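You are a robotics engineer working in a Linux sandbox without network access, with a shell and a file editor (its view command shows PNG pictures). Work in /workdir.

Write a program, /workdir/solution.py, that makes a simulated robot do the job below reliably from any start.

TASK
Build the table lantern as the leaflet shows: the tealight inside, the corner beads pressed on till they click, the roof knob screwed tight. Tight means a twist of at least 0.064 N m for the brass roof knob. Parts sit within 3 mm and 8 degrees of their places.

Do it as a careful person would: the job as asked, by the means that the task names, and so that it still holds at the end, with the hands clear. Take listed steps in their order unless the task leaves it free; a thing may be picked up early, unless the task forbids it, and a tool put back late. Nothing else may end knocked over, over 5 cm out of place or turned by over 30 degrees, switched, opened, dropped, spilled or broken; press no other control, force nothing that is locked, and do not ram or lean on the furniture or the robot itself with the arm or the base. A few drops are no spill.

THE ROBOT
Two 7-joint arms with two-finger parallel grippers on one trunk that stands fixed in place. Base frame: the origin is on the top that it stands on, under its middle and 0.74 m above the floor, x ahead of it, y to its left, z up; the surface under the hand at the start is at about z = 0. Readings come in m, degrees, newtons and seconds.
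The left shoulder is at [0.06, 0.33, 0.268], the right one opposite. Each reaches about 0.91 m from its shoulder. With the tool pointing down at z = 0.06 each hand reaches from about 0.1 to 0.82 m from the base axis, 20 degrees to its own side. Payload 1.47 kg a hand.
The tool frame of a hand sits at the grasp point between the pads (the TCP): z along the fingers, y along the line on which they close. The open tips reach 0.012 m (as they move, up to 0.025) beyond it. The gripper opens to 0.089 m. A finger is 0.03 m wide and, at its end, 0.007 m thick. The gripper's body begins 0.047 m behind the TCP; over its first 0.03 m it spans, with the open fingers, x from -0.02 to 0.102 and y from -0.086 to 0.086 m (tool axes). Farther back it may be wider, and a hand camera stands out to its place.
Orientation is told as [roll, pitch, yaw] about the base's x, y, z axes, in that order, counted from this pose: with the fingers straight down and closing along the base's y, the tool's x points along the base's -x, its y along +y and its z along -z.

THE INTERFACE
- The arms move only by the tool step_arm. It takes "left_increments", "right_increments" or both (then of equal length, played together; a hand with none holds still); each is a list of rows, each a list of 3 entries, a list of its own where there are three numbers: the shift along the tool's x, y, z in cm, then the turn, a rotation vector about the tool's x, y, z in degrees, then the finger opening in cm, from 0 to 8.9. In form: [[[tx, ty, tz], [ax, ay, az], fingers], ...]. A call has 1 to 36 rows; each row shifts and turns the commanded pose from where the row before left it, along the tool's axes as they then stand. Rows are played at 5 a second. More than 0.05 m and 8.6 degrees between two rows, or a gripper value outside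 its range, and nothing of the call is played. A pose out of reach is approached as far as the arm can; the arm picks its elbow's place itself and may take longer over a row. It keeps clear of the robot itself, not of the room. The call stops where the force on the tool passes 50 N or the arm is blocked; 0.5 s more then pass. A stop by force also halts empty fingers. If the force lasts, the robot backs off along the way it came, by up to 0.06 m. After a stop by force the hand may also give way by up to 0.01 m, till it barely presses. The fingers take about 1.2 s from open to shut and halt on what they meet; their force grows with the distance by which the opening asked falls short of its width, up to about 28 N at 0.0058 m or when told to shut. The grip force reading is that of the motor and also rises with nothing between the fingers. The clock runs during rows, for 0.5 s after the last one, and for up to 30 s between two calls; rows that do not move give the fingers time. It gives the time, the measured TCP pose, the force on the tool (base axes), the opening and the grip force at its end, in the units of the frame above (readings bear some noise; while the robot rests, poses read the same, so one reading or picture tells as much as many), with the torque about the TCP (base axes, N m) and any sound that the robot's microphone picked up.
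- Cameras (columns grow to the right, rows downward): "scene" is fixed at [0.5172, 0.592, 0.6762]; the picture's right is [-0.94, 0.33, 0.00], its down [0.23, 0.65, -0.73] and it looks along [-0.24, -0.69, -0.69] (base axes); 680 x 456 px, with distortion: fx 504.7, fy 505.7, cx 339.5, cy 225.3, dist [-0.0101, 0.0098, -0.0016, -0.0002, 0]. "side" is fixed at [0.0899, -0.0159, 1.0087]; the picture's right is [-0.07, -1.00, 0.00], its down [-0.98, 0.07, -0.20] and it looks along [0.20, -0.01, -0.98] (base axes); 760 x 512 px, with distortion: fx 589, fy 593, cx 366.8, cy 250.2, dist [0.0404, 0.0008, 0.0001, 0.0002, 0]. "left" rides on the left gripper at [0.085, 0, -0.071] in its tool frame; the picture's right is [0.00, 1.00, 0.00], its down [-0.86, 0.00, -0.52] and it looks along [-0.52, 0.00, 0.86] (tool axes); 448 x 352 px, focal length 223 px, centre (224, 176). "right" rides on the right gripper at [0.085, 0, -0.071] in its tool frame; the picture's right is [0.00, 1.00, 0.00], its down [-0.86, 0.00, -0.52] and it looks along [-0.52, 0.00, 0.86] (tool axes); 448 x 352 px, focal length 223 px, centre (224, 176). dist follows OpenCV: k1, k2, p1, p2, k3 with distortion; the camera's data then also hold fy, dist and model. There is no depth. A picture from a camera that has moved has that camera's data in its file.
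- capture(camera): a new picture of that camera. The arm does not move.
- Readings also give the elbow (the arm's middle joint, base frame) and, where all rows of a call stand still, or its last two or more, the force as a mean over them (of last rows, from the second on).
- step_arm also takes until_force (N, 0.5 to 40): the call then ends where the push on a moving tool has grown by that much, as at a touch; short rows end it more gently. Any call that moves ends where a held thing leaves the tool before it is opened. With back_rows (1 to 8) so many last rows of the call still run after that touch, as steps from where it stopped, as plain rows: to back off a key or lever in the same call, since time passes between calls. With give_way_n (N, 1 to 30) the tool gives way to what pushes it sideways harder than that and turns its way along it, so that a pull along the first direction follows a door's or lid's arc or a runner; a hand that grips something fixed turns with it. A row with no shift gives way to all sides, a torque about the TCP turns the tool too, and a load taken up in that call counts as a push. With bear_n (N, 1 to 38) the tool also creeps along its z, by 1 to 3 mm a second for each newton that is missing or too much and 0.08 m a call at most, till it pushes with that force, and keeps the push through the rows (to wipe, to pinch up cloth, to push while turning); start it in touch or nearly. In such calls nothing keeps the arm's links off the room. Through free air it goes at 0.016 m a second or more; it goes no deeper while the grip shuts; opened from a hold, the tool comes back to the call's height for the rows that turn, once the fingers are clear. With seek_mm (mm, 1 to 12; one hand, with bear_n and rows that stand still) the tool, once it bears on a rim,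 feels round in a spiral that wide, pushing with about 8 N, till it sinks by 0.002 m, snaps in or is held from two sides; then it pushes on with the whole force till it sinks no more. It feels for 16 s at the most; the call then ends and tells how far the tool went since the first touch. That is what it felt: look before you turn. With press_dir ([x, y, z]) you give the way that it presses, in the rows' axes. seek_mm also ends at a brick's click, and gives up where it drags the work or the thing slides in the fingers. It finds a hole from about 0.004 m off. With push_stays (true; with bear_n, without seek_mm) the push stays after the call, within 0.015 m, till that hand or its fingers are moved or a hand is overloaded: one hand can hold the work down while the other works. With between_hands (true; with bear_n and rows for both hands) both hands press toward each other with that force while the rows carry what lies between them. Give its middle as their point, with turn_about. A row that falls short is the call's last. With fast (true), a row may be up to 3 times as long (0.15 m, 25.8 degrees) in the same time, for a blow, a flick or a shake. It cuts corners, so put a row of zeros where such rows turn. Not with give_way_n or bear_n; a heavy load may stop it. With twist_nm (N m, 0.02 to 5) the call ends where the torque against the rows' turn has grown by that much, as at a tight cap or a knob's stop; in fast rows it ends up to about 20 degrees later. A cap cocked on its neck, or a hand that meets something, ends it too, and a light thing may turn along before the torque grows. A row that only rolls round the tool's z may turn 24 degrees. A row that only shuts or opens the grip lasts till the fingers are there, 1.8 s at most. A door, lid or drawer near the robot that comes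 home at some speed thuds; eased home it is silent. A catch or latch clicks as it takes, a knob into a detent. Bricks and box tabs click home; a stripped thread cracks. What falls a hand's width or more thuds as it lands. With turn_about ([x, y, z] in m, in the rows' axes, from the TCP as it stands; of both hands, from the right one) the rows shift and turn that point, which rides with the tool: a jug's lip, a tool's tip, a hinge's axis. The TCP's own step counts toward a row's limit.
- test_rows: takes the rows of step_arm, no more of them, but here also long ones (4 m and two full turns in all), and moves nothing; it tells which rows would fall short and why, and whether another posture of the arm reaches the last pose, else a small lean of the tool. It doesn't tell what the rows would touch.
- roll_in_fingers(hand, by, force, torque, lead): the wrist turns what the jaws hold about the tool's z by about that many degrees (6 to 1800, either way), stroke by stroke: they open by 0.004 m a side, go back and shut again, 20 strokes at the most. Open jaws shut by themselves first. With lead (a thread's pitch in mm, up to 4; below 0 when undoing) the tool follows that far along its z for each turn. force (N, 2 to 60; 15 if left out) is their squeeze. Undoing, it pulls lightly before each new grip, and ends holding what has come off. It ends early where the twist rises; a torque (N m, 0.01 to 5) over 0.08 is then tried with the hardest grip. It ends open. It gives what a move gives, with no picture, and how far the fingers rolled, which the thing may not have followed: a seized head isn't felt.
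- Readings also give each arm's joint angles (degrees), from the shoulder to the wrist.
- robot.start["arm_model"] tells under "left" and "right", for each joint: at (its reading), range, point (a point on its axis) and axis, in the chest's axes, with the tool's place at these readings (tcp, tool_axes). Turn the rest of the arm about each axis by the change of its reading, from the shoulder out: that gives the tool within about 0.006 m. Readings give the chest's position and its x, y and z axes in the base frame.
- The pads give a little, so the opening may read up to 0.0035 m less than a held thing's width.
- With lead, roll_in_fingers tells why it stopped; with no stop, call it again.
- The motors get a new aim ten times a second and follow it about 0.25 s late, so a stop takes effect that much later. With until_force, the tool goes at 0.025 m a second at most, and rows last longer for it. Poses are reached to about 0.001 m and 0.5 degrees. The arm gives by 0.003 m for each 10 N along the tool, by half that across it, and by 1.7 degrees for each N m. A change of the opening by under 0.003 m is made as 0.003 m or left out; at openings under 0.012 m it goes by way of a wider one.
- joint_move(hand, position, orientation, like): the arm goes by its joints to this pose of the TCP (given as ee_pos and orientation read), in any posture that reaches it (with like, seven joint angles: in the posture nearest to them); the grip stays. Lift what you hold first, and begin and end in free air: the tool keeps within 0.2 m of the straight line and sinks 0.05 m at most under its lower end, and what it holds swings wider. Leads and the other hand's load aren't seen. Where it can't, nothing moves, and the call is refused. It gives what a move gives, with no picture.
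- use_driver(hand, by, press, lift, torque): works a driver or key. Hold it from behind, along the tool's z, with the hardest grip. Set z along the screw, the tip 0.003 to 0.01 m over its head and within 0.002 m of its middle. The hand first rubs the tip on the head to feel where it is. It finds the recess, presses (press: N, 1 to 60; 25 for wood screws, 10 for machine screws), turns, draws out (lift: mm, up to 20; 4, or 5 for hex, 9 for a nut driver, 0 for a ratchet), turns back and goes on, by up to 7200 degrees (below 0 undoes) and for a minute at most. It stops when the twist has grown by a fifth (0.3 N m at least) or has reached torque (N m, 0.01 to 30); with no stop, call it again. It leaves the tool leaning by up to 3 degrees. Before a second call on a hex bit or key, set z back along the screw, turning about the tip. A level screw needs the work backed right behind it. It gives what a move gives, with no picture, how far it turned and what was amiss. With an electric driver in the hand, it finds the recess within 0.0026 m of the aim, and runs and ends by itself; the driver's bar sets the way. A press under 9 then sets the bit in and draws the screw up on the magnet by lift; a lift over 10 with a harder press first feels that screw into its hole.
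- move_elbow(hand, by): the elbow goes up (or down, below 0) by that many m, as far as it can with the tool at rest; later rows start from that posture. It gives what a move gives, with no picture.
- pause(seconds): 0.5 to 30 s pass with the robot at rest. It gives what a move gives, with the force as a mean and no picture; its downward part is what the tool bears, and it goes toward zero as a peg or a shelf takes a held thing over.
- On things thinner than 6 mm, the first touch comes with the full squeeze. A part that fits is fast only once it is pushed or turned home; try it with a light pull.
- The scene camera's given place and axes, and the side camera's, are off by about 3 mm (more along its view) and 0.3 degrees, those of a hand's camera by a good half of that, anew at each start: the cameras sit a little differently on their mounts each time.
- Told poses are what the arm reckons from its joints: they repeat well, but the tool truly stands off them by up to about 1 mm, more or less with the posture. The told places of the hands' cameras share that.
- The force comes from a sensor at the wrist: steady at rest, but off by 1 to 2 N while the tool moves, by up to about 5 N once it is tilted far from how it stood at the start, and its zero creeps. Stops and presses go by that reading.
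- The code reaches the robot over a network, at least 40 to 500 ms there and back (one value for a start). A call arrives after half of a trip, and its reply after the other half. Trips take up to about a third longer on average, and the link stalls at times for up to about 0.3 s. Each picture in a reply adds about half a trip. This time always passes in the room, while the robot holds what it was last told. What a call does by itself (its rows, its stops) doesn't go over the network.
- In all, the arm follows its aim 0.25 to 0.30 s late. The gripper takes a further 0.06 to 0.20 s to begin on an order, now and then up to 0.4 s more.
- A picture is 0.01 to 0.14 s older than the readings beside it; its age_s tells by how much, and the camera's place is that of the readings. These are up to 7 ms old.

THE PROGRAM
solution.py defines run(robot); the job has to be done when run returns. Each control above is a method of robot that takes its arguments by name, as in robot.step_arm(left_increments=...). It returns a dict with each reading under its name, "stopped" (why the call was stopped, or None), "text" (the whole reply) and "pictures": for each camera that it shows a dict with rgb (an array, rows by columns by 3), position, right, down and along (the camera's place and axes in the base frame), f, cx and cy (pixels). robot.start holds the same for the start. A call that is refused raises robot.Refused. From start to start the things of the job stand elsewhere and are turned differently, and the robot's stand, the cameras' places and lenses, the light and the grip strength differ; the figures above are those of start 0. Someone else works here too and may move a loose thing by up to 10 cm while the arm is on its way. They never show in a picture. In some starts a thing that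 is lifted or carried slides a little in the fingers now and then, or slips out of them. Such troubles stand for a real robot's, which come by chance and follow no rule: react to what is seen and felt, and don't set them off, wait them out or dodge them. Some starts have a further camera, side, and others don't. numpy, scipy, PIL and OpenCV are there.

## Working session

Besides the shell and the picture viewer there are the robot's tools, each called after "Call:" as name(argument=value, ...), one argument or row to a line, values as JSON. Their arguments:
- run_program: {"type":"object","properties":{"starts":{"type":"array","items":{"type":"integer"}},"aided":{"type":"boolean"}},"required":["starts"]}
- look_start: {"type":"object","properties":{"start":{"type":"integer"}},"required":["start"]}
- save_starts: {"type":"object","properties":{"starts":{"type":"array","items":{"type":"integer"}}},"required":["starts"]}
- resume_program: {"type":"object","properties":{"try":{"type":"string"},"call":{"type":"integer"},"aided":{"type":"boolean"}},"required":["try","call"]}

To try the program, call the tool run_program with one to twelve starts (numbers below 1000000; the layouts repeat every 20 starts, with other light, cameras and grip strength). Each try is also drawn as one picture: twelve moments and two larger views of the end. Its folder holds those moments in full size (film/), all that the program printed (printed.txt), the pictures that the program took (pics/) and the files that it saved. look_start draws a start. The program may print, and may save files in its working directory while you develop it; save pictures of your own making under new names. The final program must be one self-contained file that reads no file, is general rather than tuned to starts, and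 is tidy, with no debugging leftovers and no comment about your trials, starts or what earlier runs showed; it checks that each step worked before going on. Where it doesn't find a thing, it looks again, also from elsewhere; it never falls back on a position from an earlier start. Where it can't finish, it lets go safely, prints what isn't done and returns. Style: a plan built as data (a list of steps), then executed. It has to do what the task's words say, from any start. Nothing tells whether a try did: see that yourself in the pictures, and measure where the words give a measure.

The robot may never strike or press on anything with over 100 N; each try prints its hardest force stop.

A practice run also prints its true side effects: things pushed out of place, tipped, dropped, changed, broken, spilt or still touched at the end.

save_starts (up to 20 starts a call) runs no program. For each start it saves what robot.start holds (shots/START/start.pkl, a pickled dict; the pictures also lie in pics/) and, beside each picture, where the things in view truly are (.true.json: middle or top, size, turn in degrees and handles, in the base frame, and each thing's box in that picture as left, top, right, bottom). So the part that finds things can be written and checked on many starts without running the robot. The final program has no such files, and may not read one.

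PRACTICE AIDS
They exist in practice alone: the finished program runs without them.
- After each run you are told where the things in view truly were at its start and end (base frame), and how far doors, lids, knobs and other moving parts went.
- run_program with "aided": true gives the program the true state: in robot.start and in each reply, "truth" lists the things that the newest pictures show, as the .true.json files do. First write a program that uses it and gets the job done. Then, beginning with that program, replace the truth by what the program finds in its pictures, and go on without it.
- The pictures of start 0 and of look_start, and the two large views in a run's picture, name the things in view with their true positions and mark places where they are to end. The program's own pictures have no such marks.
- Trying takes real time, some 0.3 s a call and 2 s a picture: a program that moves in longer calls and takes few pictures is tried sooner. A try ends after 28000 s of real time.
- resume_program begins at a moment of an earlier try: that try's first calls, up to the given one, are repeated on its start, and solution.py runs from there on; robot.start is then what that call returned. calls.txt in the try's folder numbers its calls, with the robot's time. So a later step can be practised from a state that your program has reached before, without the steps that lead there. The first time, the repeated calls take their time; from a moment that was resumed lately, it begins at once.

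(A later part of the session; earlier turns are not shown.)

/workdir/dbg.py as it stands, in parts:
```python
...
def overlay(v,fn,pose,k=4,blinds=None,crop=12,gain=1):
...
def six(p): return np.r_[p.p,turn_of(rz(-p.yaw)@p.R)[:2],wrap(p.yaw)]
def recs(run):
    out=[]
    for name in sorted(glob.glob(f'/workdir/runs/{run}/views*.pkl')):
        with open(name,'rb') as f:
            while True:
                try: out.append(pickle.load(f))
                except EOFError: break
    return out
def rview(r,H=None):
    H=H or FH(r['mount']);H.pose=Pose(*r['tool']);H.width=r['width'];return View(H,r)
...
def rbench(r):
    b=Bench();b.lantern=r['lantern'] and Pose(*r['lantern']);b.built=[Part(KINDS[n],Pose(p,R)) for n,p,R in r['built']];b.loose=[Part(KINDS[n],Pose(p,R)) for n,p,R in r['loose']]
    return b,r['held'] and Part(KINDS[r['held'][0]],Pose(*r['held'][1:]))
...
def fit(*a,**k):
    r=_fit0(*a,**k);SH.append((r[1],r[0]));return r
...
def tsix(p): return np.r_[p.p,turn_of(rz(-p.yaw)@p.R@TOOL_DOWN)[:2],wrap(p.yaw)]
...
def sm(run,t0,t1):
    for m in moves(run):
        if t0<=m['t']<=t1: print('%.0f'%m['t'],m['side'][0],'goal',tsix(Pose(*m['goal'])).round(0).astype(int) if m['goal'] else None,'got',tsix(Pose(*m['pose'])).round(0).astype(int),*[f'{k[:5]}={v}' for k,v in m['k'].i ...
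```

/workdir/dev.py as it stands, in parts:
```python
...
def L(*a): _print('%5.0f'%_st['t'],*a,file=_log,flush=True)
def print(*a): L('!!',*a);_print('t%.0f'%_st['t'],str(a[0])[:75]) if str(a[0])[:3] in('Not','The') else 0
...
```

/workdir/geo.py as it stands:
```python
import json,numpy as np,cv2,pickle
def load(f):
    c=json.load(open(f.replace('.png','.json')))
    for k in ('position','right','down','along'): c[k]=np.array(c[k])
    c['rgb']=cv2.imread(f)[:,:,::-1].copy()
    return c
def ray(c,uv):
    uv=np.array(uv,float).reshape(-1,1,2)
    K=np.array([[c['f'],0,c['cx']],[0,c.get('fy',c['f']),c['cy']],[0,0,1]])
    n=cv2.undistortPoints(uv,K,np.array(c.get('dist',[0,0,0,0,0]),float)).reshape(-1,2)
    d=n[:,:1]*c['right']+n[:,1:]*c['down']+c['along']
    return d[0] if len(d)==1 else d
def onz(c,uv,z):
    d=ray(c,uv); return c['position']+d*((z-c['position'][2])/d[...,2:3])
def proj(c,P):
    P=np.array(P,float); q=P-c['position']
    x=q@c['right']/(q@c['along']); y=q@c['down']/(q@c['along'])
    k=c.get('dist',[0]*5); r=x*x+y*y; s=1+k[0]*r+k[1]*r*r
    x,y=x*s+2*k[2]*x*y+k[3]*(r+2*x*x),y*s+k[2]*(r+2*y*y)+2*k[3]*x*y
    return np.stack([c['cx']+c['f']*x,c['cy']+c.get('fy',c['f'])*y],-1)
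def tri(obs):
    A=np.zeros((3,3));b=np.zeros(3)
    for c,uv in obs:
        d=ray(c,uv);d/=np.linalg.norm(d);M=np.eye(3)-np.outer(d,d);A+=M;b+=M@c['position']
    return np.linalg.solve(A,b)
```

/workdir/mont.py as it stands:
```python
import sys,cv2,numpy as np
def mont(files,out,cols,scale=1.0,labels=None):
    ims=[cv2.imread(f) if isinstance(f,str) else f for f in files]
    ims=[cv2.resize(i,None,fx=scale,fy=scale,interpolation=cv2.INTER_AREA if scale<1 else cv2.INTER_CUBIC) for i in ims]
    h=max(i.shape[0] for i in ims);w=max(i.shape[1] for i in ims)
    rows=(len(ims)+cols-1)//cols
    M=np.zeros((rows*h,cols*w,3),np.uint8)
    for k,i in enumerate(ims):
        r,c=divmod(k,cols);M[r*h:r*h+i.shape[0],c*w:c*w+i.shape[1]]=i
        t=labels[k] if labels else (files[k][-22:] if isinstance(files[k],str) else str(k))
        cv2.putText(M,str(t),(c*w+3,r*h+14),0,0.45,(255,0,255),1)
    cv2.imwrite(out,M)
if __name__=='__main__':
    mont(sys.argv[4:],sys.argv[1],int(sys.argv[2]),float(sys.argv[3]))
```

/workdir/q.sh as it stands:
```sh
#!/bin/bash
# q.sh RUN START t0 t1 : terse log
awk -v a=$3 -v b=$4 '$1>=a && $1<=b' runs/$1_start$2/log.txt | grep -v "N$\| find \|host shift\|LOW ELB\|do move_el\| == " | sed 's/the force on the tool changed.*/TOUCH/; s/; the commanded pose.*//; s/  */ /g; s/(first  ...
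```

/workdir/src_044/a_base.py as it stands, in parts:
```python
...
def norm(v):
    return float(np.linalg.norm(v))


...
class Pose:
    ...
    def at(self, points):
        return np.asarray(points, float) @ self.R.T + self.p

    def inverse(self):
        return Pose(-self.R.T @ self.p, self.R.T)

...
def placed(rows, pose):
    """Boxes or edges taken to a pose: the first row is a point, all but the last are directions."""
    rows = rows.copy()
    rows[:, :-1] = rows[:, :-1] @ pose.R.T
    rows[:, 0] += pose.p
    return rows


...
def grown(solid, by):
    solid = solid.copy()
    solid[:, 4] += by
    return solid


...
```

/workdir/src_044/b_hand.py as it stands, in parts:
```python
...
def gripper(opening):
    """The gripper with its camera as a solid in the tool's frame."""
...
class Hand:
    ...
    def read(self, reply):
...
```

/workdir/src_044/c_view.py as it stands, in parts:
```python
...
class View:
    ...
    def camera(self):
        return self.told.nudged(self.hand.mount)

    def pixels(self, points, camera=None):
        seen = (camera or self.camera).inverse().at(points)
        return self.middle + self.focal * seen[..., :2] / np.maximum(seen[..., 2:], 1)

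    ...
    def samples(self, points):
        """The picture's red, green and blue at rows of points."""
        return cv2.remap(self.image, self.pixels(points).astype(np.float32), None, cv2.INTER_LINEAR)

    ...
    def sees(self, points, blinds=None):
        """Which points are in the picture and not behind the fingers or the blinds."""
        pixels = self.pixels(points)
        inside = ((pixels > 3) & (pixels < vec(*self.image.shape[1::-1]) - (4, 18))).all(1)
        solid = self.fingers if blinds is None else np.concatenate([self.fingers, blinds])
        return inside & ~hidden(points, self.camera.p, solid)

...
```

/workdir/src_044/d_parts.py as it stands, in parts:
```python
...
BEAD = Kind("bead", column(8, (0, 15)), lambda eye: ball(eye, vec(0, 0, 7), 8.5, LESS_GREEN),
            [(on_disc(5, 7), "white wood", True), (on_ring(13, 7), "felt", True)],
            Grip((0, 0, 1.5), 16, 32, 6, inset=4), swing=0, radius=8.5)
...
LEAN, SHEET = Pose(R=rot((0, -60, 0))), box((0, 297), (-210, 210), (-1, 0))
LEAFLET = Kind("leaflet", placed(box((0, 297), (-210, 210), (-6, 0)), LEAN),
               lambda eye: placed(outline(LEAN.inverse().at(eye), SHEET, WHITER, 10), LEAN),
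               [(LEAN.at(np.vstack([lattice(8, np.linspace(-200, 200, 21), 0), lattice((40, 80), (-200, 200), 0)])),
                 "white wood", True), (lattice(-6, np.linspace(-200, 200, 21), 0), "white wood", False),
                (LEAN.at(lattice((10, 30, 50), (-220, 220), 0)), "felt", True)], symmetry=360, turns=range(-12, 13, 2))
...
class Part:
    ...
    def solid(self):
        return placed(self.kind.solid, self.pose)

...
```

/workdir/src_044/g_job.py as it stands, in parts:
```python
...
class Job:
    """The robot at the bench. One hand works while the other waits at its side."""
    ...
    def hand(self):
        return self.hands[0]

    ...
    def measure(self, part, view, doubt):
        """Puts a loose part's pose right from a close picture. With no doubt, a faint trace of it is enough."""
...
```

```bash
cd /workdir && cat > t60.py <<'E'
from dbg import *
import sys
def leaflet(run,k=3):
    R=recs(run);b,_=rbench(R[14]);L=[p for p in b.loose if p.kind is LEAFLET][0]
    V=[rview(r) for r in R[13:]]
    pose,s=fit(LEAFLET.edges,L.pose,V[::2],(4,4,2,0,2,2));print(s)
    u,v=np.meshgrid(np.linspace(210,-210,420*k),np.linspace(297,0,297*k))
    P=(pose@LEAN).at(np.stack([u,v,0*u],-1));n=(pose@LEAN).R[:,2]
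    best=np.zeros(u.shape);out=np.zeros(u.shape+(3,),np.float32)
    for r,vw in zip(R[13:],V):
        bb,h=rbench(r);bl=np.concatenate([grown(bb.solid(without=[p for p in bb.loose if p.kind is LEAFLET][0])[1:],6),grown(placed(gripper(vw.hand.width)[:-1],vw.tool),3)]+([grown(placed(h.solid,vw.tool),5)] if h else []))
        Q=P[::9,::9];ok=vw.sees(Q.reshape(-1,3),bl).reshape(Q.shape[:2]);ok=cv2.resize(cv2.erode(np.uint8(ok),np.ones((3,3))),u.shape[::-1],interpolation=0)
        d=vw.camera.inverse().at(P)[...,2];q=ok*(d>30)*abs((P-vw.camera.p)@n)/np.maximum(d,30)**3*(d/np.linalg.norm(P-vw.camera.p,axis=2))**2
        m=q>best*1.15;out[m]=vw.samples(P)[m];best[m]=q[m]
    return out
cv2.imwrite('v/a.png',leaflet(sys.argv[1])[:,:,::-1])
E
python t60.py 044_start117
```

```text
0.8831710709318498[ WARN:0@22.035] global loadsave.cpp:1063 imwrite_ Unsupported depth image for selected encoder is fallbacked to CV_8U.
```

View /workdir/v/a.png

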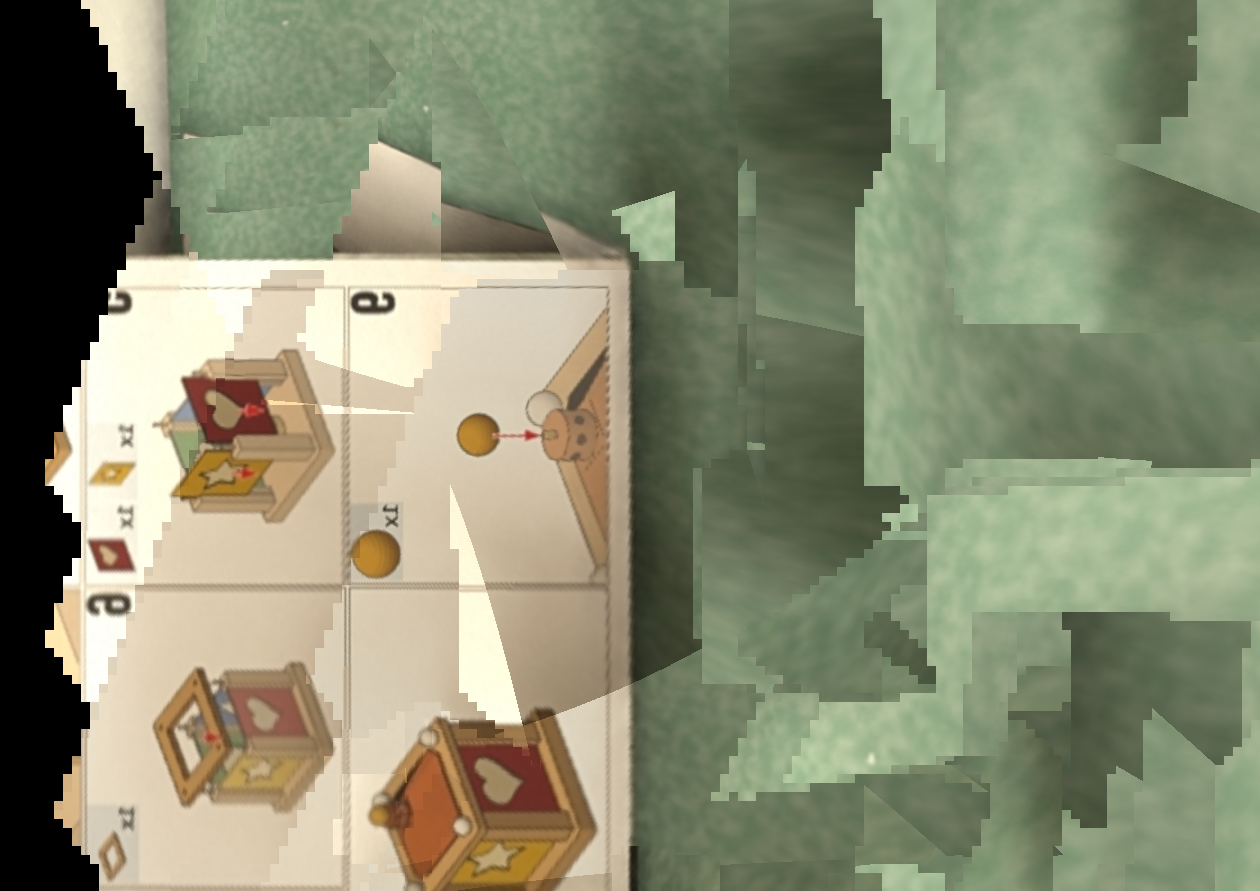

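```bash
cd /workdir && sed -i 's/np.stack(\[u,v,0\*u\],-1)/np.stack([v,u,0*u],-1)/' t60.py && python - <<'E'
s=open('t60.py').read().replace("cv2.imwrite('v/a.png',leaflet(sys.argv[1])[:,:,::-1])","for r in sys.argv[1:]: cv2.imwrite('v/leaf_%s.png'%r,np.uint8(np.clip(leaflet(r)[:,:,::-1],0,255)))")
open('t60.py','w').write(s)
E
(OMP_NUM_THREADS=1 python t60.py 044_start{107,109,116,117,118,119} 043_start{108,110,111,112} >/dev/null & OMP_NUM_THREADS=1 python t60.py 044_start{120,121,122,123,125,126} 043_start{113,114,115} 042_start124 > /dev/null; wait); python - <<'E'
import cv2,glob,numpy as np
from mont import mont
F=sorted(glob.glob('v/leaf_*.png'))
mont([cv2.imread(f)[350:610,30:330].copy() for f in F],'v/b.png',7,.7,[f[-7:-4] for f in F])
E
```

```text
(no output)
```

View /workdir/v/leaf_044_start122.png

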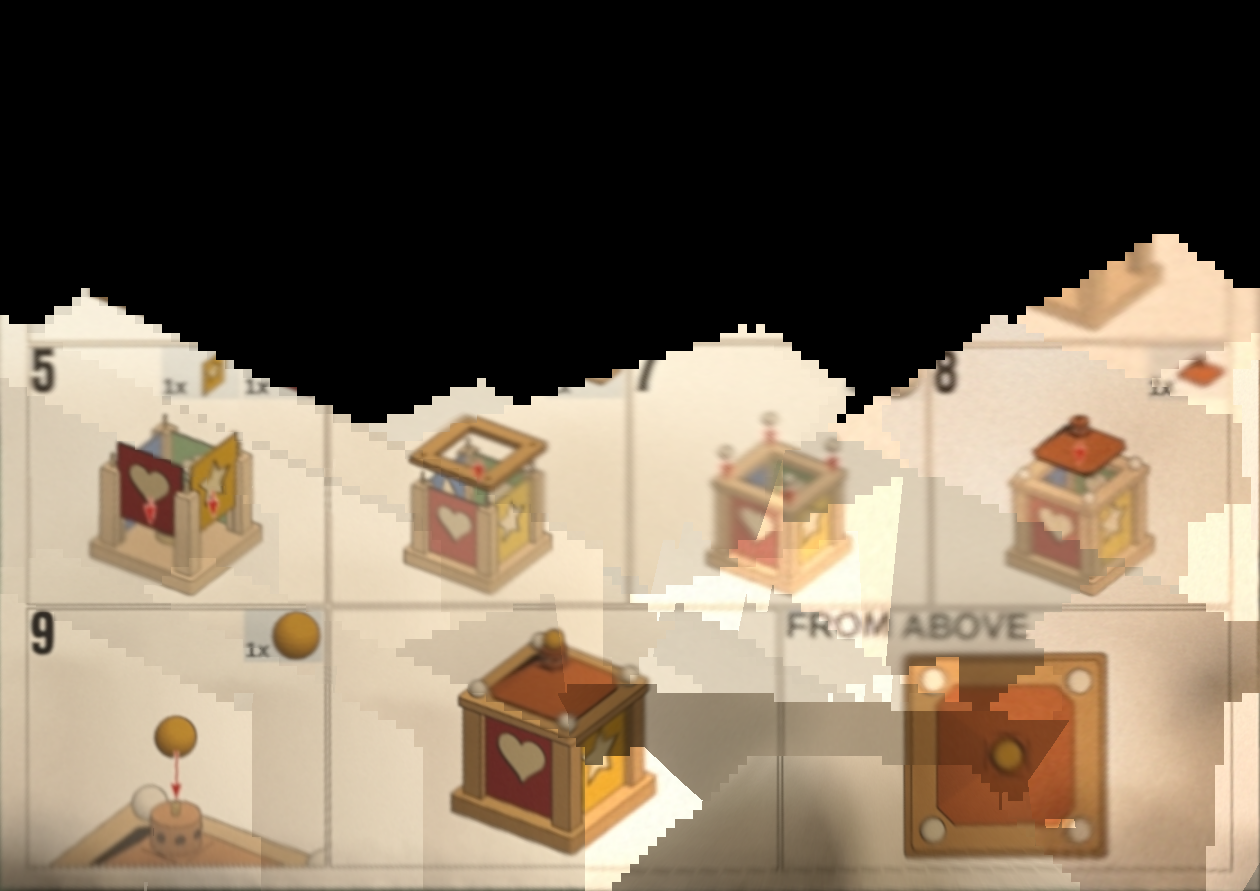

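View /workdir/v/b.png

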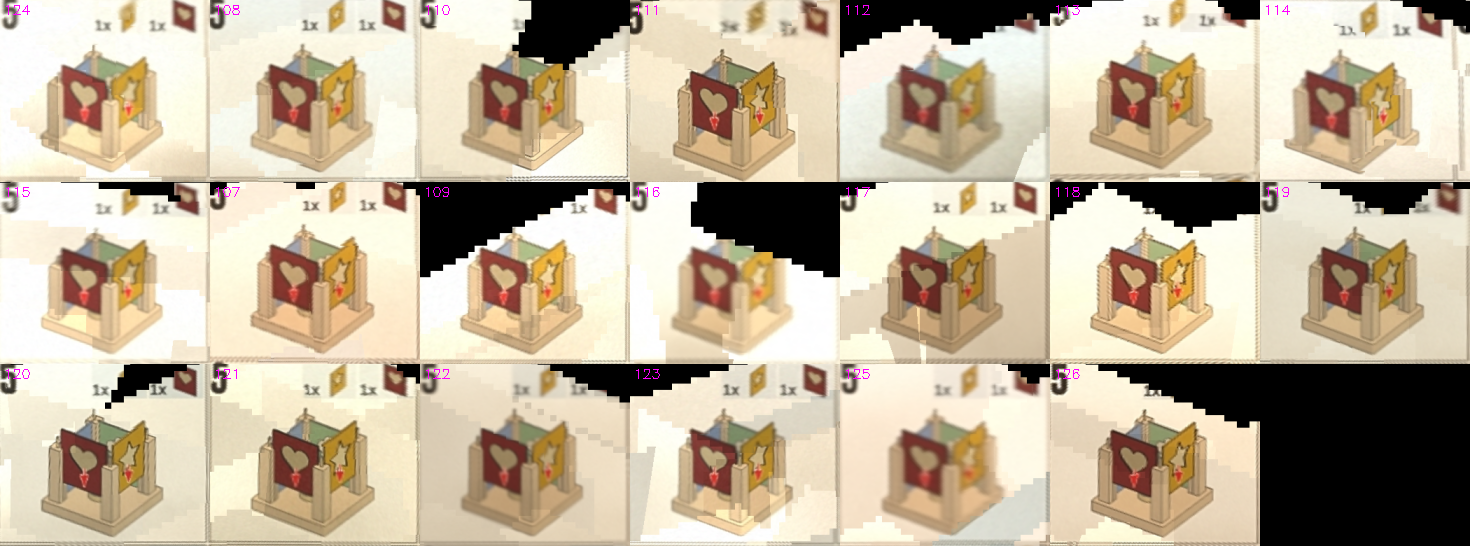

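```bash
cd /workdir && rm v/leaf_*; ./q.sh 044 109 945 975 150; echo; ./q.sh 044 107 634 690 150;echo; ./q.sh 044 117 726 770 150; echo; ./q.sh 044 118 705 810 150; grep "host shift" runs/044_start118/log.txt | awk '$1>720 && $1<790'
```

```text
#92  954 held [-0.04 -0.52 -0.17 -0. 0. 0. ] s0.73  
 954 lantern [236.76 -17.14 -0.64 -0.01 -0.02 -10.03] s0.94  
 960 lower 2.4 off [0.83 0.33] F [-0.4 -0.6 1.2] ) stop
#93  964 lantern [236.53 -16.82 -0.47 0.01 0.02 -10.68] s0.95  
 971 bear 12 [197.4 40.8 162.1] yaw 80.2 twist 0.0 [0.7 0.0 11.5]
 972 bear 1 [196.3 42.5 162.4] yaw 80.2 twist 0.0 [-0.4 -1.2 0.9]

 634 choose l bead c[501.1 26.7 7.5] lean 0 z[0. 0. 1.] y[-0. 1. 0.]  tilt 0/0 w16)
#70  644 part bead [0.44 -1.55 0. ] s1.00  
#71  650 part bead [-0.41 -0.5 0. ] s1.00  
#72  660 held [-0.17 0.01 -0.2 0. -0. -0. ] s0.82  
 660 lantern [354.17 39.13 -0.08 -0.02 0. -1.75] s0.84  
 664 lower 8.4 off [0.44 -1.07] F [1.0 -0.3 0.4] ) stop
#73  666 held [0.02 -0.03 -0.13 0. 0. 0. ] s0.82  
 666 lantern [354.06 39. -0.03 -0.01 0.02 -1.66] s0.81  
 671 lower 7.4 off [0.04 0.24] F [1.5 -0.6 0.1] ) stop
#74  673 held [0.04 0.18 0.18 -0. 0. 0. ] s0.93  
 673 lantern [354.15 39.35 0. -0.01 0. -1.7 ] s0.82  
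 677 lower 8.4 off [0.5 -0.35] F [0.6 -0.2 0.5] ) stop
#75  680 held [-0.02 -0.03 -0.01 0. 0. 0. ] s0.80  
 680 lantern [354.25 39.41 -0.12 -0.04 0.01 -1.73] s0.84  
 685 lower 1.4 off [0.32 -0.06] F [1.2 -0.4 0.8] ) stop
#76  689 lantern [354.22 38.86 -0.1 -0.07 0.02 -1.57] s0.81  

 726 choose l bead c[377.5 313.3 7.5] lean 0 z[0. 0. 1.] y[-0. 1. 0.]  tilt 0/0 w16)
#69  738 part bead [-2.44 1.78 0. ] s1.00  
#70  744 part bead [0. -0.09 0. ] s1.00  
#71  756 held [0.14 0.02 1.55 0. 0. 0. ] s0.79  
 756 lantern [341.74 30.53 0.2 -0.15 -0.04 5.93] s0.77  
 762 lower 6.7 off [0.68 -0.4 ] F [-0.1 0.1 0.6] ) stop
#72  765 held [0.04 -0.12 -0.72 0. 0. -0. ] s0.71  
 765 lantern [341.79 30.99 0.44 -0.12 -0.03 6.14] s0.76  
 770 lower 5.4 off [0.23 -0.06] F [-0.2 -0.3 0.1] ) stop

 705 choose r bead c[530.6 -287.2 7.5] lean 0 z[0. 0. 1.] y[-0. 1. 0.]  tilt 15/15 w16)
#69  718 part bead [-2. -3.16 0. ] s0.96  
#70  725 part bead [0.56 0.75 0. ] s0.93  
#71  736 held [0. -0. -0. 0. 0. 0.] s0.33  
 736 lantern [272.18 11.26 -0.39 -0.04 0. 2.57] s0.96  
 741 lower 9.0 off [0.7 0.49] F [-0.7 -0.6 0.8] ) stop
#72  744 held [0. -0.21 -0.28 0. 0. -0. ] s0.42  
 744 lantern [272.04 11.29 -0.27 -0.05 -0.01 2.57] s0.98  
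 748 lower 9.0 off [0.03 0.78] F [-1.0 -0.5 0.9] ) stop
#73  751 held [1. 0.27 -3.98 -0. -0. 0. ] s0.45  
 751 lantern [271.88 11.28 -0.36 -0.03 0.01 2.6 ] s0.96  
#74  752 held [0. 0. 0. 0. 0. 0.] s0.27  
 752 lantern [272.11 11.36 -0.45 -0.04 -0.01 2.56] s0.98  
 756 lower 13.4 off [0.48 0.42] F [-0.9 -0.5 1.0] ) stop
#75  759 held [0. 0. 0. 0. 0. 0.] s0.36  
 759 lantern [271.96 11.15 -0.23 -0.02 0.01 2.59] s0.97  
 763 lower 12.9 off [-0.56 -0.2 ] F [-0.7 -0.6 1.1] ) stop
#76  765 held [-0.02 0.02 0.52 -0. -0. 0. ] s0.41  
 765 lantern [272.25 11.21 -0.39 -0.04 -0. 2.6 ] s0.96  
 769 lower 12.8 off [0.07 0.32] F [-0.5 -0.2 1.2] ) stop
#77  772 held [0. 0. 0. 0. 0. 0.] s0.32  
 772 lantern [272.07 11.3 -0.36 -0.02 0.02 2.6 ] s0.97  
 776 lower 12.6 off [-0.02 0.84] F [-0.9 -0.7 1.0] ) stop
#78  778 held [0. 0. 0. 0. 0. 0.] s0.32  
 778 lantern [272.05 11.25 -0.29 -0.04 -0. 2.57] s0.98  
 782 lower 12.1 off [0.28 0.35] F [-0.4 0.0 0.8] ) stop
 784 !! the bead does not go in
#79  801 held [0. 0. 0. 0. 0. 0.] s0.32  
 807 lower 2.7 off [-0.09 1.27] F [-0.5 -0.6 0.7] ) stop
  736     host shift [0. 0. 0.] 0.9649122807017544
  744     host shift [0. 0. 0.] 0.9823008849557522
  752     host shift [0. 0. 0.] 0.973568281938326
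  759     host shift [0. 0. 0.] 0.96875
  765     host shift [0. 0. 0.] 0.9601769911504425
  772     host shift [0. 0. 0.] 0.9688888888888889
  778     host shift [0. 0. 0.] 0.9823008849557522
```

```bash
cd /workdir && cat > t61.py <<'E'
from dbg import *
import sys
ims=[];lab=[]
for a in sys.argv[1:]:
    run,ii=a.split(':');R=recs(run.replace('_','_start'))
    for i in eval('['+ii+']'):
        r=R[i];v=rview(r);b,h=rbench(r);p=v.tool@h.pose
        c=v.pixels(p.at((0,0,7))).astype(int)
        im=overlay(v,h.kind.edges_anywhere,p,4,crop=None)
        ims.append(im[(c[1]-60)*4:(c[1]+35)*4,(c[0]-45)*4:(c[0]+45)*4].copy());lab.append(f'{run}:{i}')
mont(ims,'v/a.png',4,1,lab)
E
python t61.py 044_118:71,73,78,79 044_107:72,75 044_117:71,72; grep -h "held \[" runs/04[234]_*/log.txt | sed 's/.*share //' | awk '{b=int($1*10); c[b]++} END{for(k=0;k<=10;k++) printf "%d:%d ",k,c[k]; print ""}'; grep "held \[" runs/04[234]_*/log.txt | awk '{s=$0; sub(/.*share /,"",s); if (s+0<.55) print $1,$2,s+0}' | sed 's/runs.//; s/.log.txt//; s/_start/:/' | tr '\n' ';'
```

```text
0:0 1:0 2:1 3:6 4:8 5:12 6:25 7:68 8:194 9:349 10:57 
042:103: 836 0.5;042:93: 838 0.41;043:109: 347 0.52;043:109: 354 0.37;043:109: 362 0.44;043:109: 368 0.47;043:109: 377 0.4;043:109: 385 0.44;043:109: 387 0.5;043:115: 671 0.54;044:116: 888 0.51;044:118: 736 0.33;044:118: 744 0.42;044:118: 751 0.45;044:118: 752 0.27;044:118: 759 0.36;044:118: 765 0.41;044:118: 772 0.32;044:118: 778 0.32;044:118: 801 0.32;
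```

View /workdir/v/a.png

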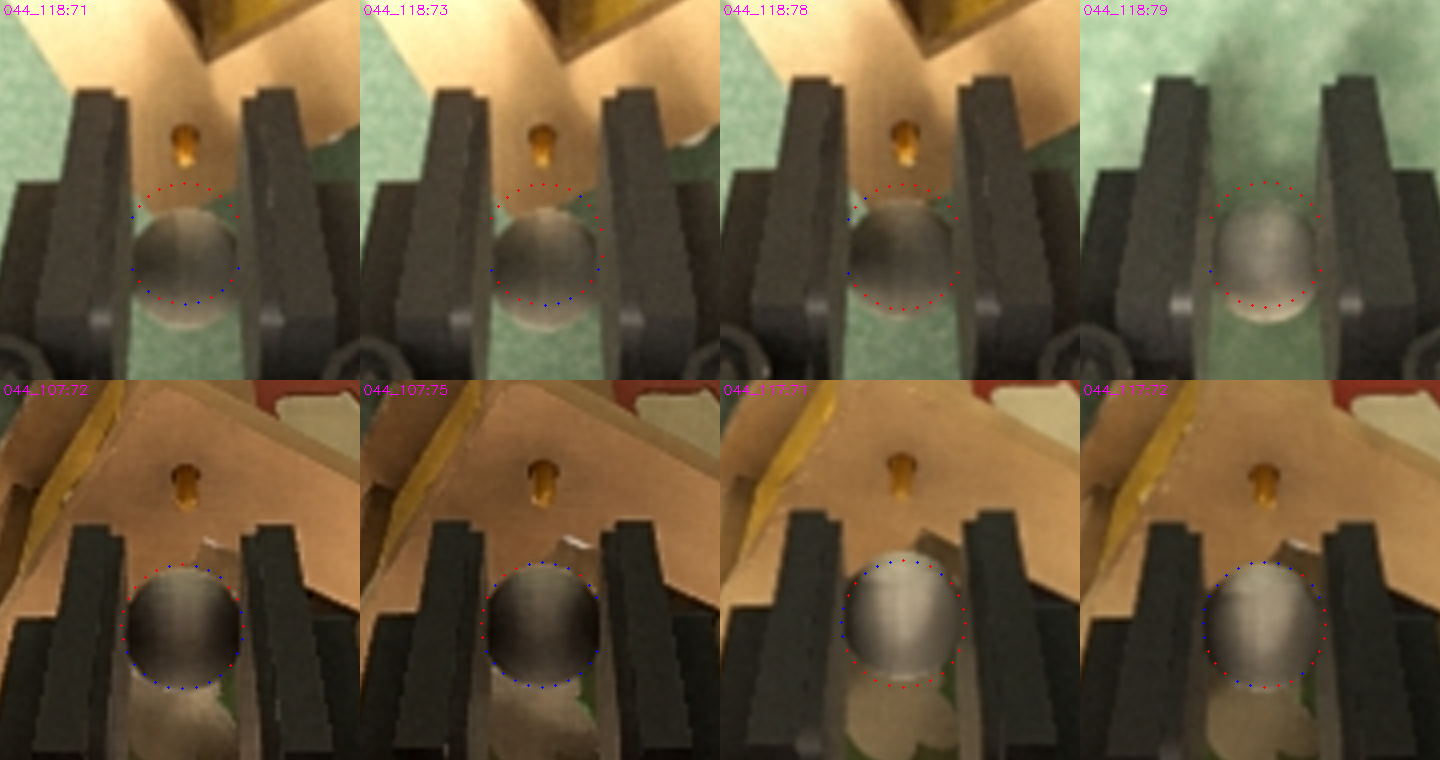

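```bash
cd /workdir && cat > t62.py <<'E'
from dbg import *
R=recs('044_start118');ims=[]
for i in (69,70):
    r=R[i];j=Job.__new__(Job);v=rview(r);v.hand.held=None;j.hands=[v.hand];j.bench,_=rbench(r)
    p=min((p for p in j.bench.loose if p.kind is BEAD),key=lambda p:norm(p.pose.p[:2]-(530,-287)))
    j.measure(p,v,8 if i==69 else 0);print(six(p.pose),tsix(v.tool))
    ims.append(overlay(v,BEAD.edges,p.pose,4,crop=40))
mont(ims,'v/a.png',2,1,['69','70'])
sm('044_start118',715,737)
E
python t62.py
```

```text
[ 528.59 -290.32    0.      0.      0.      0.  ] [ 535.4  -287.7   130.6     0.58   14.8  -179.85]
[ 529.15 -289.57    0.      0.      0.      0.  ] [ 533.9 -291.3   30.     0.    15.1 -179.9]
718 r goal [ 536 -287  130    0   15 -180] got [ 535 -288  131    1   15 -180] grip=32 until=6.0  F [-0.8, -0.2, 0.3] w 32 q7 9
720 r goal [ 534 -290  130    0   15 -180] got [ 534 -291  130    0   15 -180]  F [-0.7, -0.2, 0.1] w 32 q7 7
725 r goal [ 534 -290   30    0   15 -180] got [ 534 -291   30    0   15 -180] until=4.0  F [-0.3, -0.3, 0.4] w 32 q7 8
726 r goal [ 534 -290   30    0   15 -180] got [ 534 -290   30    0   15 -180] until=4.0  F [-0.4, -0.2, 0.2] w 32 q7 8
728 r goal None got [ 534 -290   30    0   15 -180] grip=0  F [-0.4, -0.1, 0.1] w 16 q7 8
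729 r goal [ 534 -290   55    0   15 -180] got [ 535 -290   56    0   15 -180] until=20  F [-0.5, 0.0, 0.2] w 16 q7 8
731 r goal [ 534 -290  190    0   15 -180] got [ 534 -290  191    0   15 -180]  F [-0.3, 0.1, 0.3] w 16 q7 7
732 r goal [ 534 -290  190    0   15 -180] got [ 534 -290  190    0   15 -180]  F [-0.2, -0.1, 0.4] w 16 q7 7
735 r goal [ 227  -36  190    0   15 -118] got [ 226  -35  190    0   15 -118]  F [-0.2, -0.1, 0.5] w 16 q7 -10
736 r goal [ 227  -36  184    0   15 -118] got [ 227  -36  184    0   15 -117] until=6.0  F [-0.7, -0.3, 0.3] w 16 q7 -11
```

View /workdir/v/a.png

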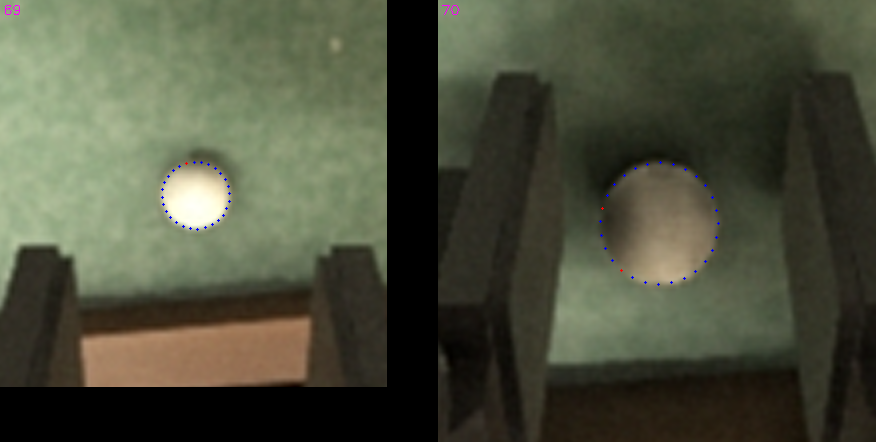

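```bash
cd /workdir && grep -ho "heard: [^|]*" runs/04[1234]_*/log.txt | sed 's/[0-9.]\+/N/g' | cut -c1-100 | sort | uniq -c | sort -rn | head; grep -c crack runs/04[1234]_*/log.txt | grep -v ":0"; sed -n 60,200p src/a_base.py; sed -n 115,400p src/f_bench.py
```

```text
    179 heard: snap
      5 heard: thud 
      2 heard: thud
    return np.stack(np.meshgrid(xs, ys, zs), -1).reshape(-1, 3).astype(float)


def rot(turn):
    """The rotation matrix of a rotation vector."""
    return cv2.Rodrigues(np.radians(np.asarray(turn, float)))[0]


def turn_of(R):
    """The rotation vector of a rotation matrix that turns by less than half a turn."""
    sine = vec(R[2, 1] - R[1, 2], R[0, 2] - R[2, 0], R[1, 0] - R[0, 1]) / 2
    return sine / max(norm(sine), 1e-12) * np.degrees(np.arctan2(norm(sine), (np.trace(R) - 1) / 2))


def rz(angle):
    c, s = np.cos(np.radians(angle)), np.sin(np.radians(angle))
    return np.array([[c, -s, 0], [s, c, 0], [0, 0, 1]])


def heading(v):
    return float(np.degrees(np.arctan2(v[1], v[0])))


def wrap(angle, period=360):
    return (angle + period / 2) % period - period / 2


class Pose:
    """A place p and axes R; a @ b chains two poses."""

    def __init__(self, p=(0, 0, 0), R=None):
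        self.p = np.array(p, float)
        self.R = np.eye(3) if R is None else R

    def __matmul__(self, other):
        return Pose(self.at(other.p), self.R @ other.R)

    def at(self, points):
        return np.asarray(points, float) @ self.R.T + self.p

    def inverse(self):
        return Pose(-self.R.T @ self.p, self.R.T)

    def shifted(self, by):
        return Pose(self.p + by, self.R)

    def at_height(self, z):
        return Pose((self.p[0], self.p[1], z), self.R)

    def nudged(self, six):
        """Shifted along and turned about its own axes."""
        return self @ Pose(six[:3], rot(six[3:]))

    def near(self, other, shift, turn):
        cosine = (np.trace(self.R.T @ other.R) - 1) / 2
        return norm(self.p - other.p) <= shift and cosine >= np.cos(np.radians(turn))

    @property
    def yaw(self):
        return heading(self.R[:, 1]) - 90

    @property
    def lean(self):
        return np.degrees(np.arccos(np.clip(self.R[2, 2], -1, 1)))


def upright(x, y, z=0.0, yaw=0.0):
    return Pose((x, y, z), rz(yaw))


def tool_down(x, y, z, yaw):
    return Pose((x, y, z), rz(yaw) @ TOOL_DOWN)


# A solid is an array of boxes; each box is its middle, its three axes and its half sizes.

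def box(xs, ys, zs):
    ends = np.array([xs, ys, zs], float)
    return np.vstack([ends.mean(1), np.eye(3), abs(ends[:, 1] - ends[:, 0]) / 2])[None]


def column(radius, zs):
    slab = box((-.97 * radius, .97 * radius), (-.45 * radius, .45 * radius), zs)
    return around(slab, 4, 45)


def placed(rows, pose):
    """Boxes or edges taken to a pose: the first row is a point, all but the last are directions."""
    rows = rows.copy()
    rows[:, :-1] = rows[:, :-1] @ pose.R.T
    rows[:, 0] += pose.p
    return rows


def around(rows, count=4, step=90):
    return np.concatenate([placed(rows, upright(0, 0, 0, step * k)) for k in range(count)])


def points_in(block, steps):
    return block[0] + (steps * block[4]) @ block[1:4]


def corners(block):
    return points_in(block, lattice((-1, 1), (-1, 1), (-1, 1)))


def heights(solid):
    """How low and how high each box reaches."""
    reach = (abs(solid[:, 1:4, 2]) * solid[:, 4]).sum(1)
    return solid[:, 0, 2] - reach, solid[:, 0, 2] + reach


def gap(solid, other):
    """The gap between two solids, below zero where they overlap."""
    a, b = np.broadcast_arrays(solid[:, None], other[None])
    ways = np.cross(a[:, :, 1:4, None], b[:, :, None, 1:4]).reshape(*a.shape[:2], 9, 3)
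    ways = np.concatenate([a[:, :, 1:4], b[:, :, 1:4], ways], 2)
    length = np.linalg.norm(ways, axis=3)
    apart = abs(ways @ (b - a)[:, :, 0, :, None])
    for c in (a, b):
        apart -= abs(ways @ c[:, :, 1:4].swapaxes(2, 3)) @ c[:, :, 4, :, None]
    return np.where(length > .01, apart[..., 0] / np.maximum(length, .01), -np.inf).max(2).min(initial=np.inf)


def grown(solid, by):
    solid = solid.copy()
    solid[:, 4] += by
    return solid


def inside(points, solid):
    local = np.einsum("bij,pbj->pbi", solid[:, 1:4], points[:, None] - solid[:, 0])
    return (abs(local) < solid[:, 4]).all(2).any(1)


def hidden(points, eye, solid):
    """Which points the solid hides from the eye."""
    axes, half = solid[:, 1:4], solid[:, 4]
    start = np.einsum("bij,bj->bi", axes, eye - solid[:, 0])
    way = np.einsum("bij,pj->pbi", axes, points - eye) + 1e-9
    a, b = (-half - start) / way, (half - start) / way

def holds(part, grip):
    """The poses of the tool, in a part's frame, in which it can hold the part without touching what that lies on."""
    lies = part.pose.p[2] < MEETING_HEIGHT - 40
    down = -np.sign(part.pose.R[2]) * (np.arange(3) == np.argmax(abs(part.pose.R[2]))) * lies
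    ends = np.concatenate([corners(block) for block in fingers(grip.width)])
    for tilt, twin, turn in itertools.product(grip.tilts, twins(part.kind, Pose()), grip.turns):
        aside = 8 + .75 * grip.inset
        rise = (16 - aside) * np.sin(np.radians(abs(tilt))) + grip.inset * np.cos(np.radians(tilt))
        lean = Pose(R=rot((0, tilt, 0))) @ Pose((aside * np.sign(tilt), 0, grip.inset - tip_reach(grip.width)))
        hold = twin @ tool_down(*grip.tips, turn).shifted(rise * UP) @ lean
        yield hold.shifted(down * min(0, 1 + max(part.kind.body @ down) - max(hold.at(ends) @ down)))
        if grip.under and part.pose.p[2] > grip.under + 4:
            yield hold.shifted(-grip.under * UP)


def nearest_hold(part, grip, tool):
    seen = part.pose.inverse() @ tool
    return max(holds(part, grip), key=lambda hold: np.sum(seen.R * hold.R) - norm(seen.p - hold.p) / 1000)


def way_out(tool):
    """The steepest way along the pads, in which the fingers go to a part and draw it out."""
    way = UP - tool.R[2, 1] * tool.R[:, 1]
    return way / norm(way)


def room_for(tool, solid, obstacles):
    """The gap between a solid that rides on the tool and the obstacles that rise beside it."""
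    solid = placed(solid, tool)
    near = np.linalg.norm((obstacles[:, 0] - tool.p)[:, :2], axis=1) < 230 + np.linalg.norm(obstacles[:, 4], axis=1)
    return gap(solid, obstacles[near & (heights(obstacles)[1] > heights(solid)[0].min() + 3)])


def effort(hand, tool, opening, obstacles):
    """How awkward it is to come down from the height of travel to a pose; infinite if it can't be done."""
    margin = min(hand.margin(tool), hand.margin(tool.at_height(TRAVEL)))
    wrist = hand.wrist(tool)
    if margin < 0 or abs(wrist) > 152 or tilt_of(tool) > 63 or any(tool.near(pose, 25, 8) for pose in hand.barred):
        return np.inf
    room = room_for(tool, gripper(opening), np.concatenate([obstacles, SHOULDERS]))
    if room < 2.5 or heights(placed(gripper(opening)[len(fingers(opening)):], tool))[0].min() < 14:
        return np.inf
    from_other_arm = norm((tool.p - hand.shoulder * (1, -1, 1))[:2])
    return (.015 * max(0, 50 - margin) ** 2 + .4 * max(0, 14 - room) ** 2 + max(0, 250 - from_other_arm)
            + .2 * max(0, abs(wrist) - 120) + .02 * abs(wrist - hand.joints[6]))


def best_seating(hand, kind, hold, seat, obstacles):
    """The least effort with which a hand can bring a part to its seat, and the tool's pose there."""
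    return least((effort(hand, twin @ hold, kind.grip.opening, obstacles), twin @ hold) for twin in twins(kind, seat))


def best_meeting(bench, giver, taker, load, seat):
    """The effort, and the poses of both tools, with which a part best changes hands so that it can be fitted."""
    kind, obstacles, options = load.kind, bench.solid(), [(np.inf, None, None)]
    given, body = load.pose.inverse(), gripper(load.grip.opening)
    for hold in holds(Part(kind, Pose()), replace(kind.grip, tilts=(0,))):
        if gap(placed(gripper(kind.grip.opening), hold), placed(body, given)) > 4:
            onward = min(best_seating(taker, kind, hold, seat, obstacles)[0], np.inf if kind.motif else 300)
            apart = np.cross(UP, given.R[:, 2]) / norm(given.R[:2, 2]) * tilt_of(given)
            for place, yaw, share in itertools.product(MEETING_PLACES, range(0, 360, 20), (.35, .5)):
                pose = Pose(place, rz(yaw) @ rot(share * apart))
                give, take = pose @ given, pose @ hold
                if giver.sign * (take.R - give.R)[1, 2] > .8 * norm((take.R - give.R)[:, 2]):
                    cost = (effort(giver, give, load.grip.opening, obstacles)
                            + effort(taker, take, kind.grip.opening, obstacles)
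                            + onward + max(0, 130 - norm((place - bench.lantern.p)[:2])) / 4)
                    options.append((cost, give, take))
    return least(options)


def pick_options(bench, hands, part, grips):
    """Effort, hand, grip and hold for each way to pick a part up, the easiest first."""
    obstacles, options = bench.solid(without=part), []
    for grip, (rank, hand) in itertools.product(grips, enumerate(hands)):
        for hold in holds(part, grip):
            tool = part.pose @ hold
            cost = effort(hand, tool, grip.opening, obstacles)
            if cost < np.inf:
                blind = hidden(tool.at([(0, 0, PAD)]), tool.at(CAMERA), obstacles[1:])[0]
                cost += (.5 * bench.clutter(tool, grip.opening, 200) + 1.5 * tilt_of(tool) + 12 * rank
                         + 1.5 * grip.under * hold.p[2] + 60 * blind)
                options.append((cost, hand, grip, hold))
    return sorted(options, key=lambda option: option[0])


def best_carry(bench, hands, part, seat):
    """Effort, hand, grip and hold with which a part best goes straight to its seat."""
    obstacles, best = bench.solid(without=part), (np.inf,)
    for cost, hand, grip, hold in pick_options(bench, hands, part, [part.kind.grip] * (part.hole is None))[:40]:
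        if cost < best[0]:
            best = least([best, (cost + best_seating(hand, part.kind, hold, seat, obstacles)[0], hand, grip, hold)])
    return best


def best_relay(bench, hands, part, seat=None):
    """Effort, hand, grip and hold with which a part is best picked up, to be put down or handed over."""
    kind, best = part.kind, (np.inf,)
    snug = replace(kind.grip, opening=kind.grip.width + 9, turns=(0, 6, 12, 18, 24), tilts=(0, 10, -10))
    grips = [replace(kind.grip, tilts=TILTS), *kind.spares] + [snug] * (kind.radius > 0)
    options = pick_options(bench, hands, part, grips)
    if not options and not kind.symmetry:
        options = pick_options(bench, hands, part, [replace(snug, tilts=(-35, -25, 25, 35))])
    for cost, hand, grip, hold in options[:12]:
        if seat and grip in kind.spares and cost < best[0]:
            taker = next(other for other in hands if other is not hand)
            cost += min(best_meeting(bench, hand, taker, Load(kind, hold.inverse(), grip=grip), seat)[0], 500)
        best = least([best, (cost, hand, grip, hold)])
    return best


def handier_end(bench, hands, post):
    """Either end of a lying post can count as its top; gives the pose in which it is easier to pick up."""
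    others = copy.copy(bench)
    others.loose = [part for part in bench.loose if part is not post]
    return min(post.pose, POST.turned(post.pose, (180, 0, 0)),
               key=lambda pose: best_relay(others, hands, Part(POST, pose))[0])


def seat_effort(bench, hands, kind, seat, without):
    """The least effort with which any hand in any hold can bring a part to a seat in the lantern."""
    part, obstacles = Part(kind, bench.lantern @ seat), bench.solid(without)
    return min(effort(hand, part.pose @ hold, kind.grip.opening, obstacles)
               for hold in holds(part, kind.grip) for hand in hands)


def best_stroke(bench, hand, part):
    """Where the finger tips start and end that roll a ball till its hole is underneath; None if there is no room."""
    radius, obstacles, strokes = part.kind.radius, bench.solid(without=part), []
    above_middle = radius * np.sqrt(1 - RAILS ** 2 / 4)
    over = part.pose.p + (radius + above_middle + tip_reach(RAILS * radius)) * UP
    for bearing in range(0, 360, 15):
        ahead, across = rz(bearing).T[:2]
        angle = np.arctan2(part.hole @ ahead, -part.hole[2]) % (2 * np.pi)
        track = part.pose.p + np.linspace(radius + 6, (angle + 2) * radius, 6)[:, None] * ahead + 3 * UP
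        if angle < 3.4 and abs(part.hole @ across) < .16 and not inside(track, grown(obstacles[1:], radius)).any():
            start = over - angle * above_middle / 2 * ahead
            end = start + angle * (radius + above_middle) * ahead
            for yaw in (bearing, bearing + 180):
                tools = [tool_down(*place, yaw) for place in (start, end)]
                cost = sum(effort(hand, tool, RAILS * radius, obstacles) for tool in tools)
                strokes.append((cost + 150 * abs(part.hole @ across) + 4 * bench.cluttered(track).sum(), tools))
    _, tools = least([(np.inf, None)] + strokes)
    return tools if part.pose.p[2] < 5 else None


def clearing_shift(bench, hands, parts, seat):
    """The shift of the lantern over bare felt after which one of the parts best gets to a seat, or None."""
    trial, options = copy.copy(bench), [(np.inf, None)]
    others, known = np.concatenate([FIXTURES[1:], solid_of(bench.loose)]), grown(bench.solid()[1:], 25)
    rim = placed(square(69, 3, ANY, 0, 4), bench.lantern)
    for distance, bearing in itertools.product((20, 40, 65, 100), range(0, 360, 15)):
        way = rz(bearing + bench.lantern.yaw)[:, 0]
        front = rim[np.cross(rim[:, 1], UP) @ way > .1, 0]
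        swept = np.vstack([front + stretch * way for stretch in range(4, distance + 8, 4)])
        if not inside(swept, grown(others, 4)).any() and bench.cluttered(swept[~inside(swept, known)]).sum() < 6:
            trial.lantern = bench.lantern.shifted(distance * way)
            cramped = (sum(max(0, 270 - norm((trial.lantern.p - hand.shoulder)[:2])) for hand in hands)
                       + sum(3 * max(0, 30 - gap(part.solid, placed(BASE.solid, trial.lantern)))
                             for part in bench.loose if part.kind.radius))
            cost = cramped + .4 * distance + seat_effort(trial, hands, parts[0].kind, seat, parts[0])
            if cost < least(options)[0]:
                options.append((cost + min(best_relay(trial, hands, part)[0] for part in parts), distance * way))
    return least(options)[1]
```

```bash
cd /workdir; diff -r src src_044 && echo same
```

```text
same
```

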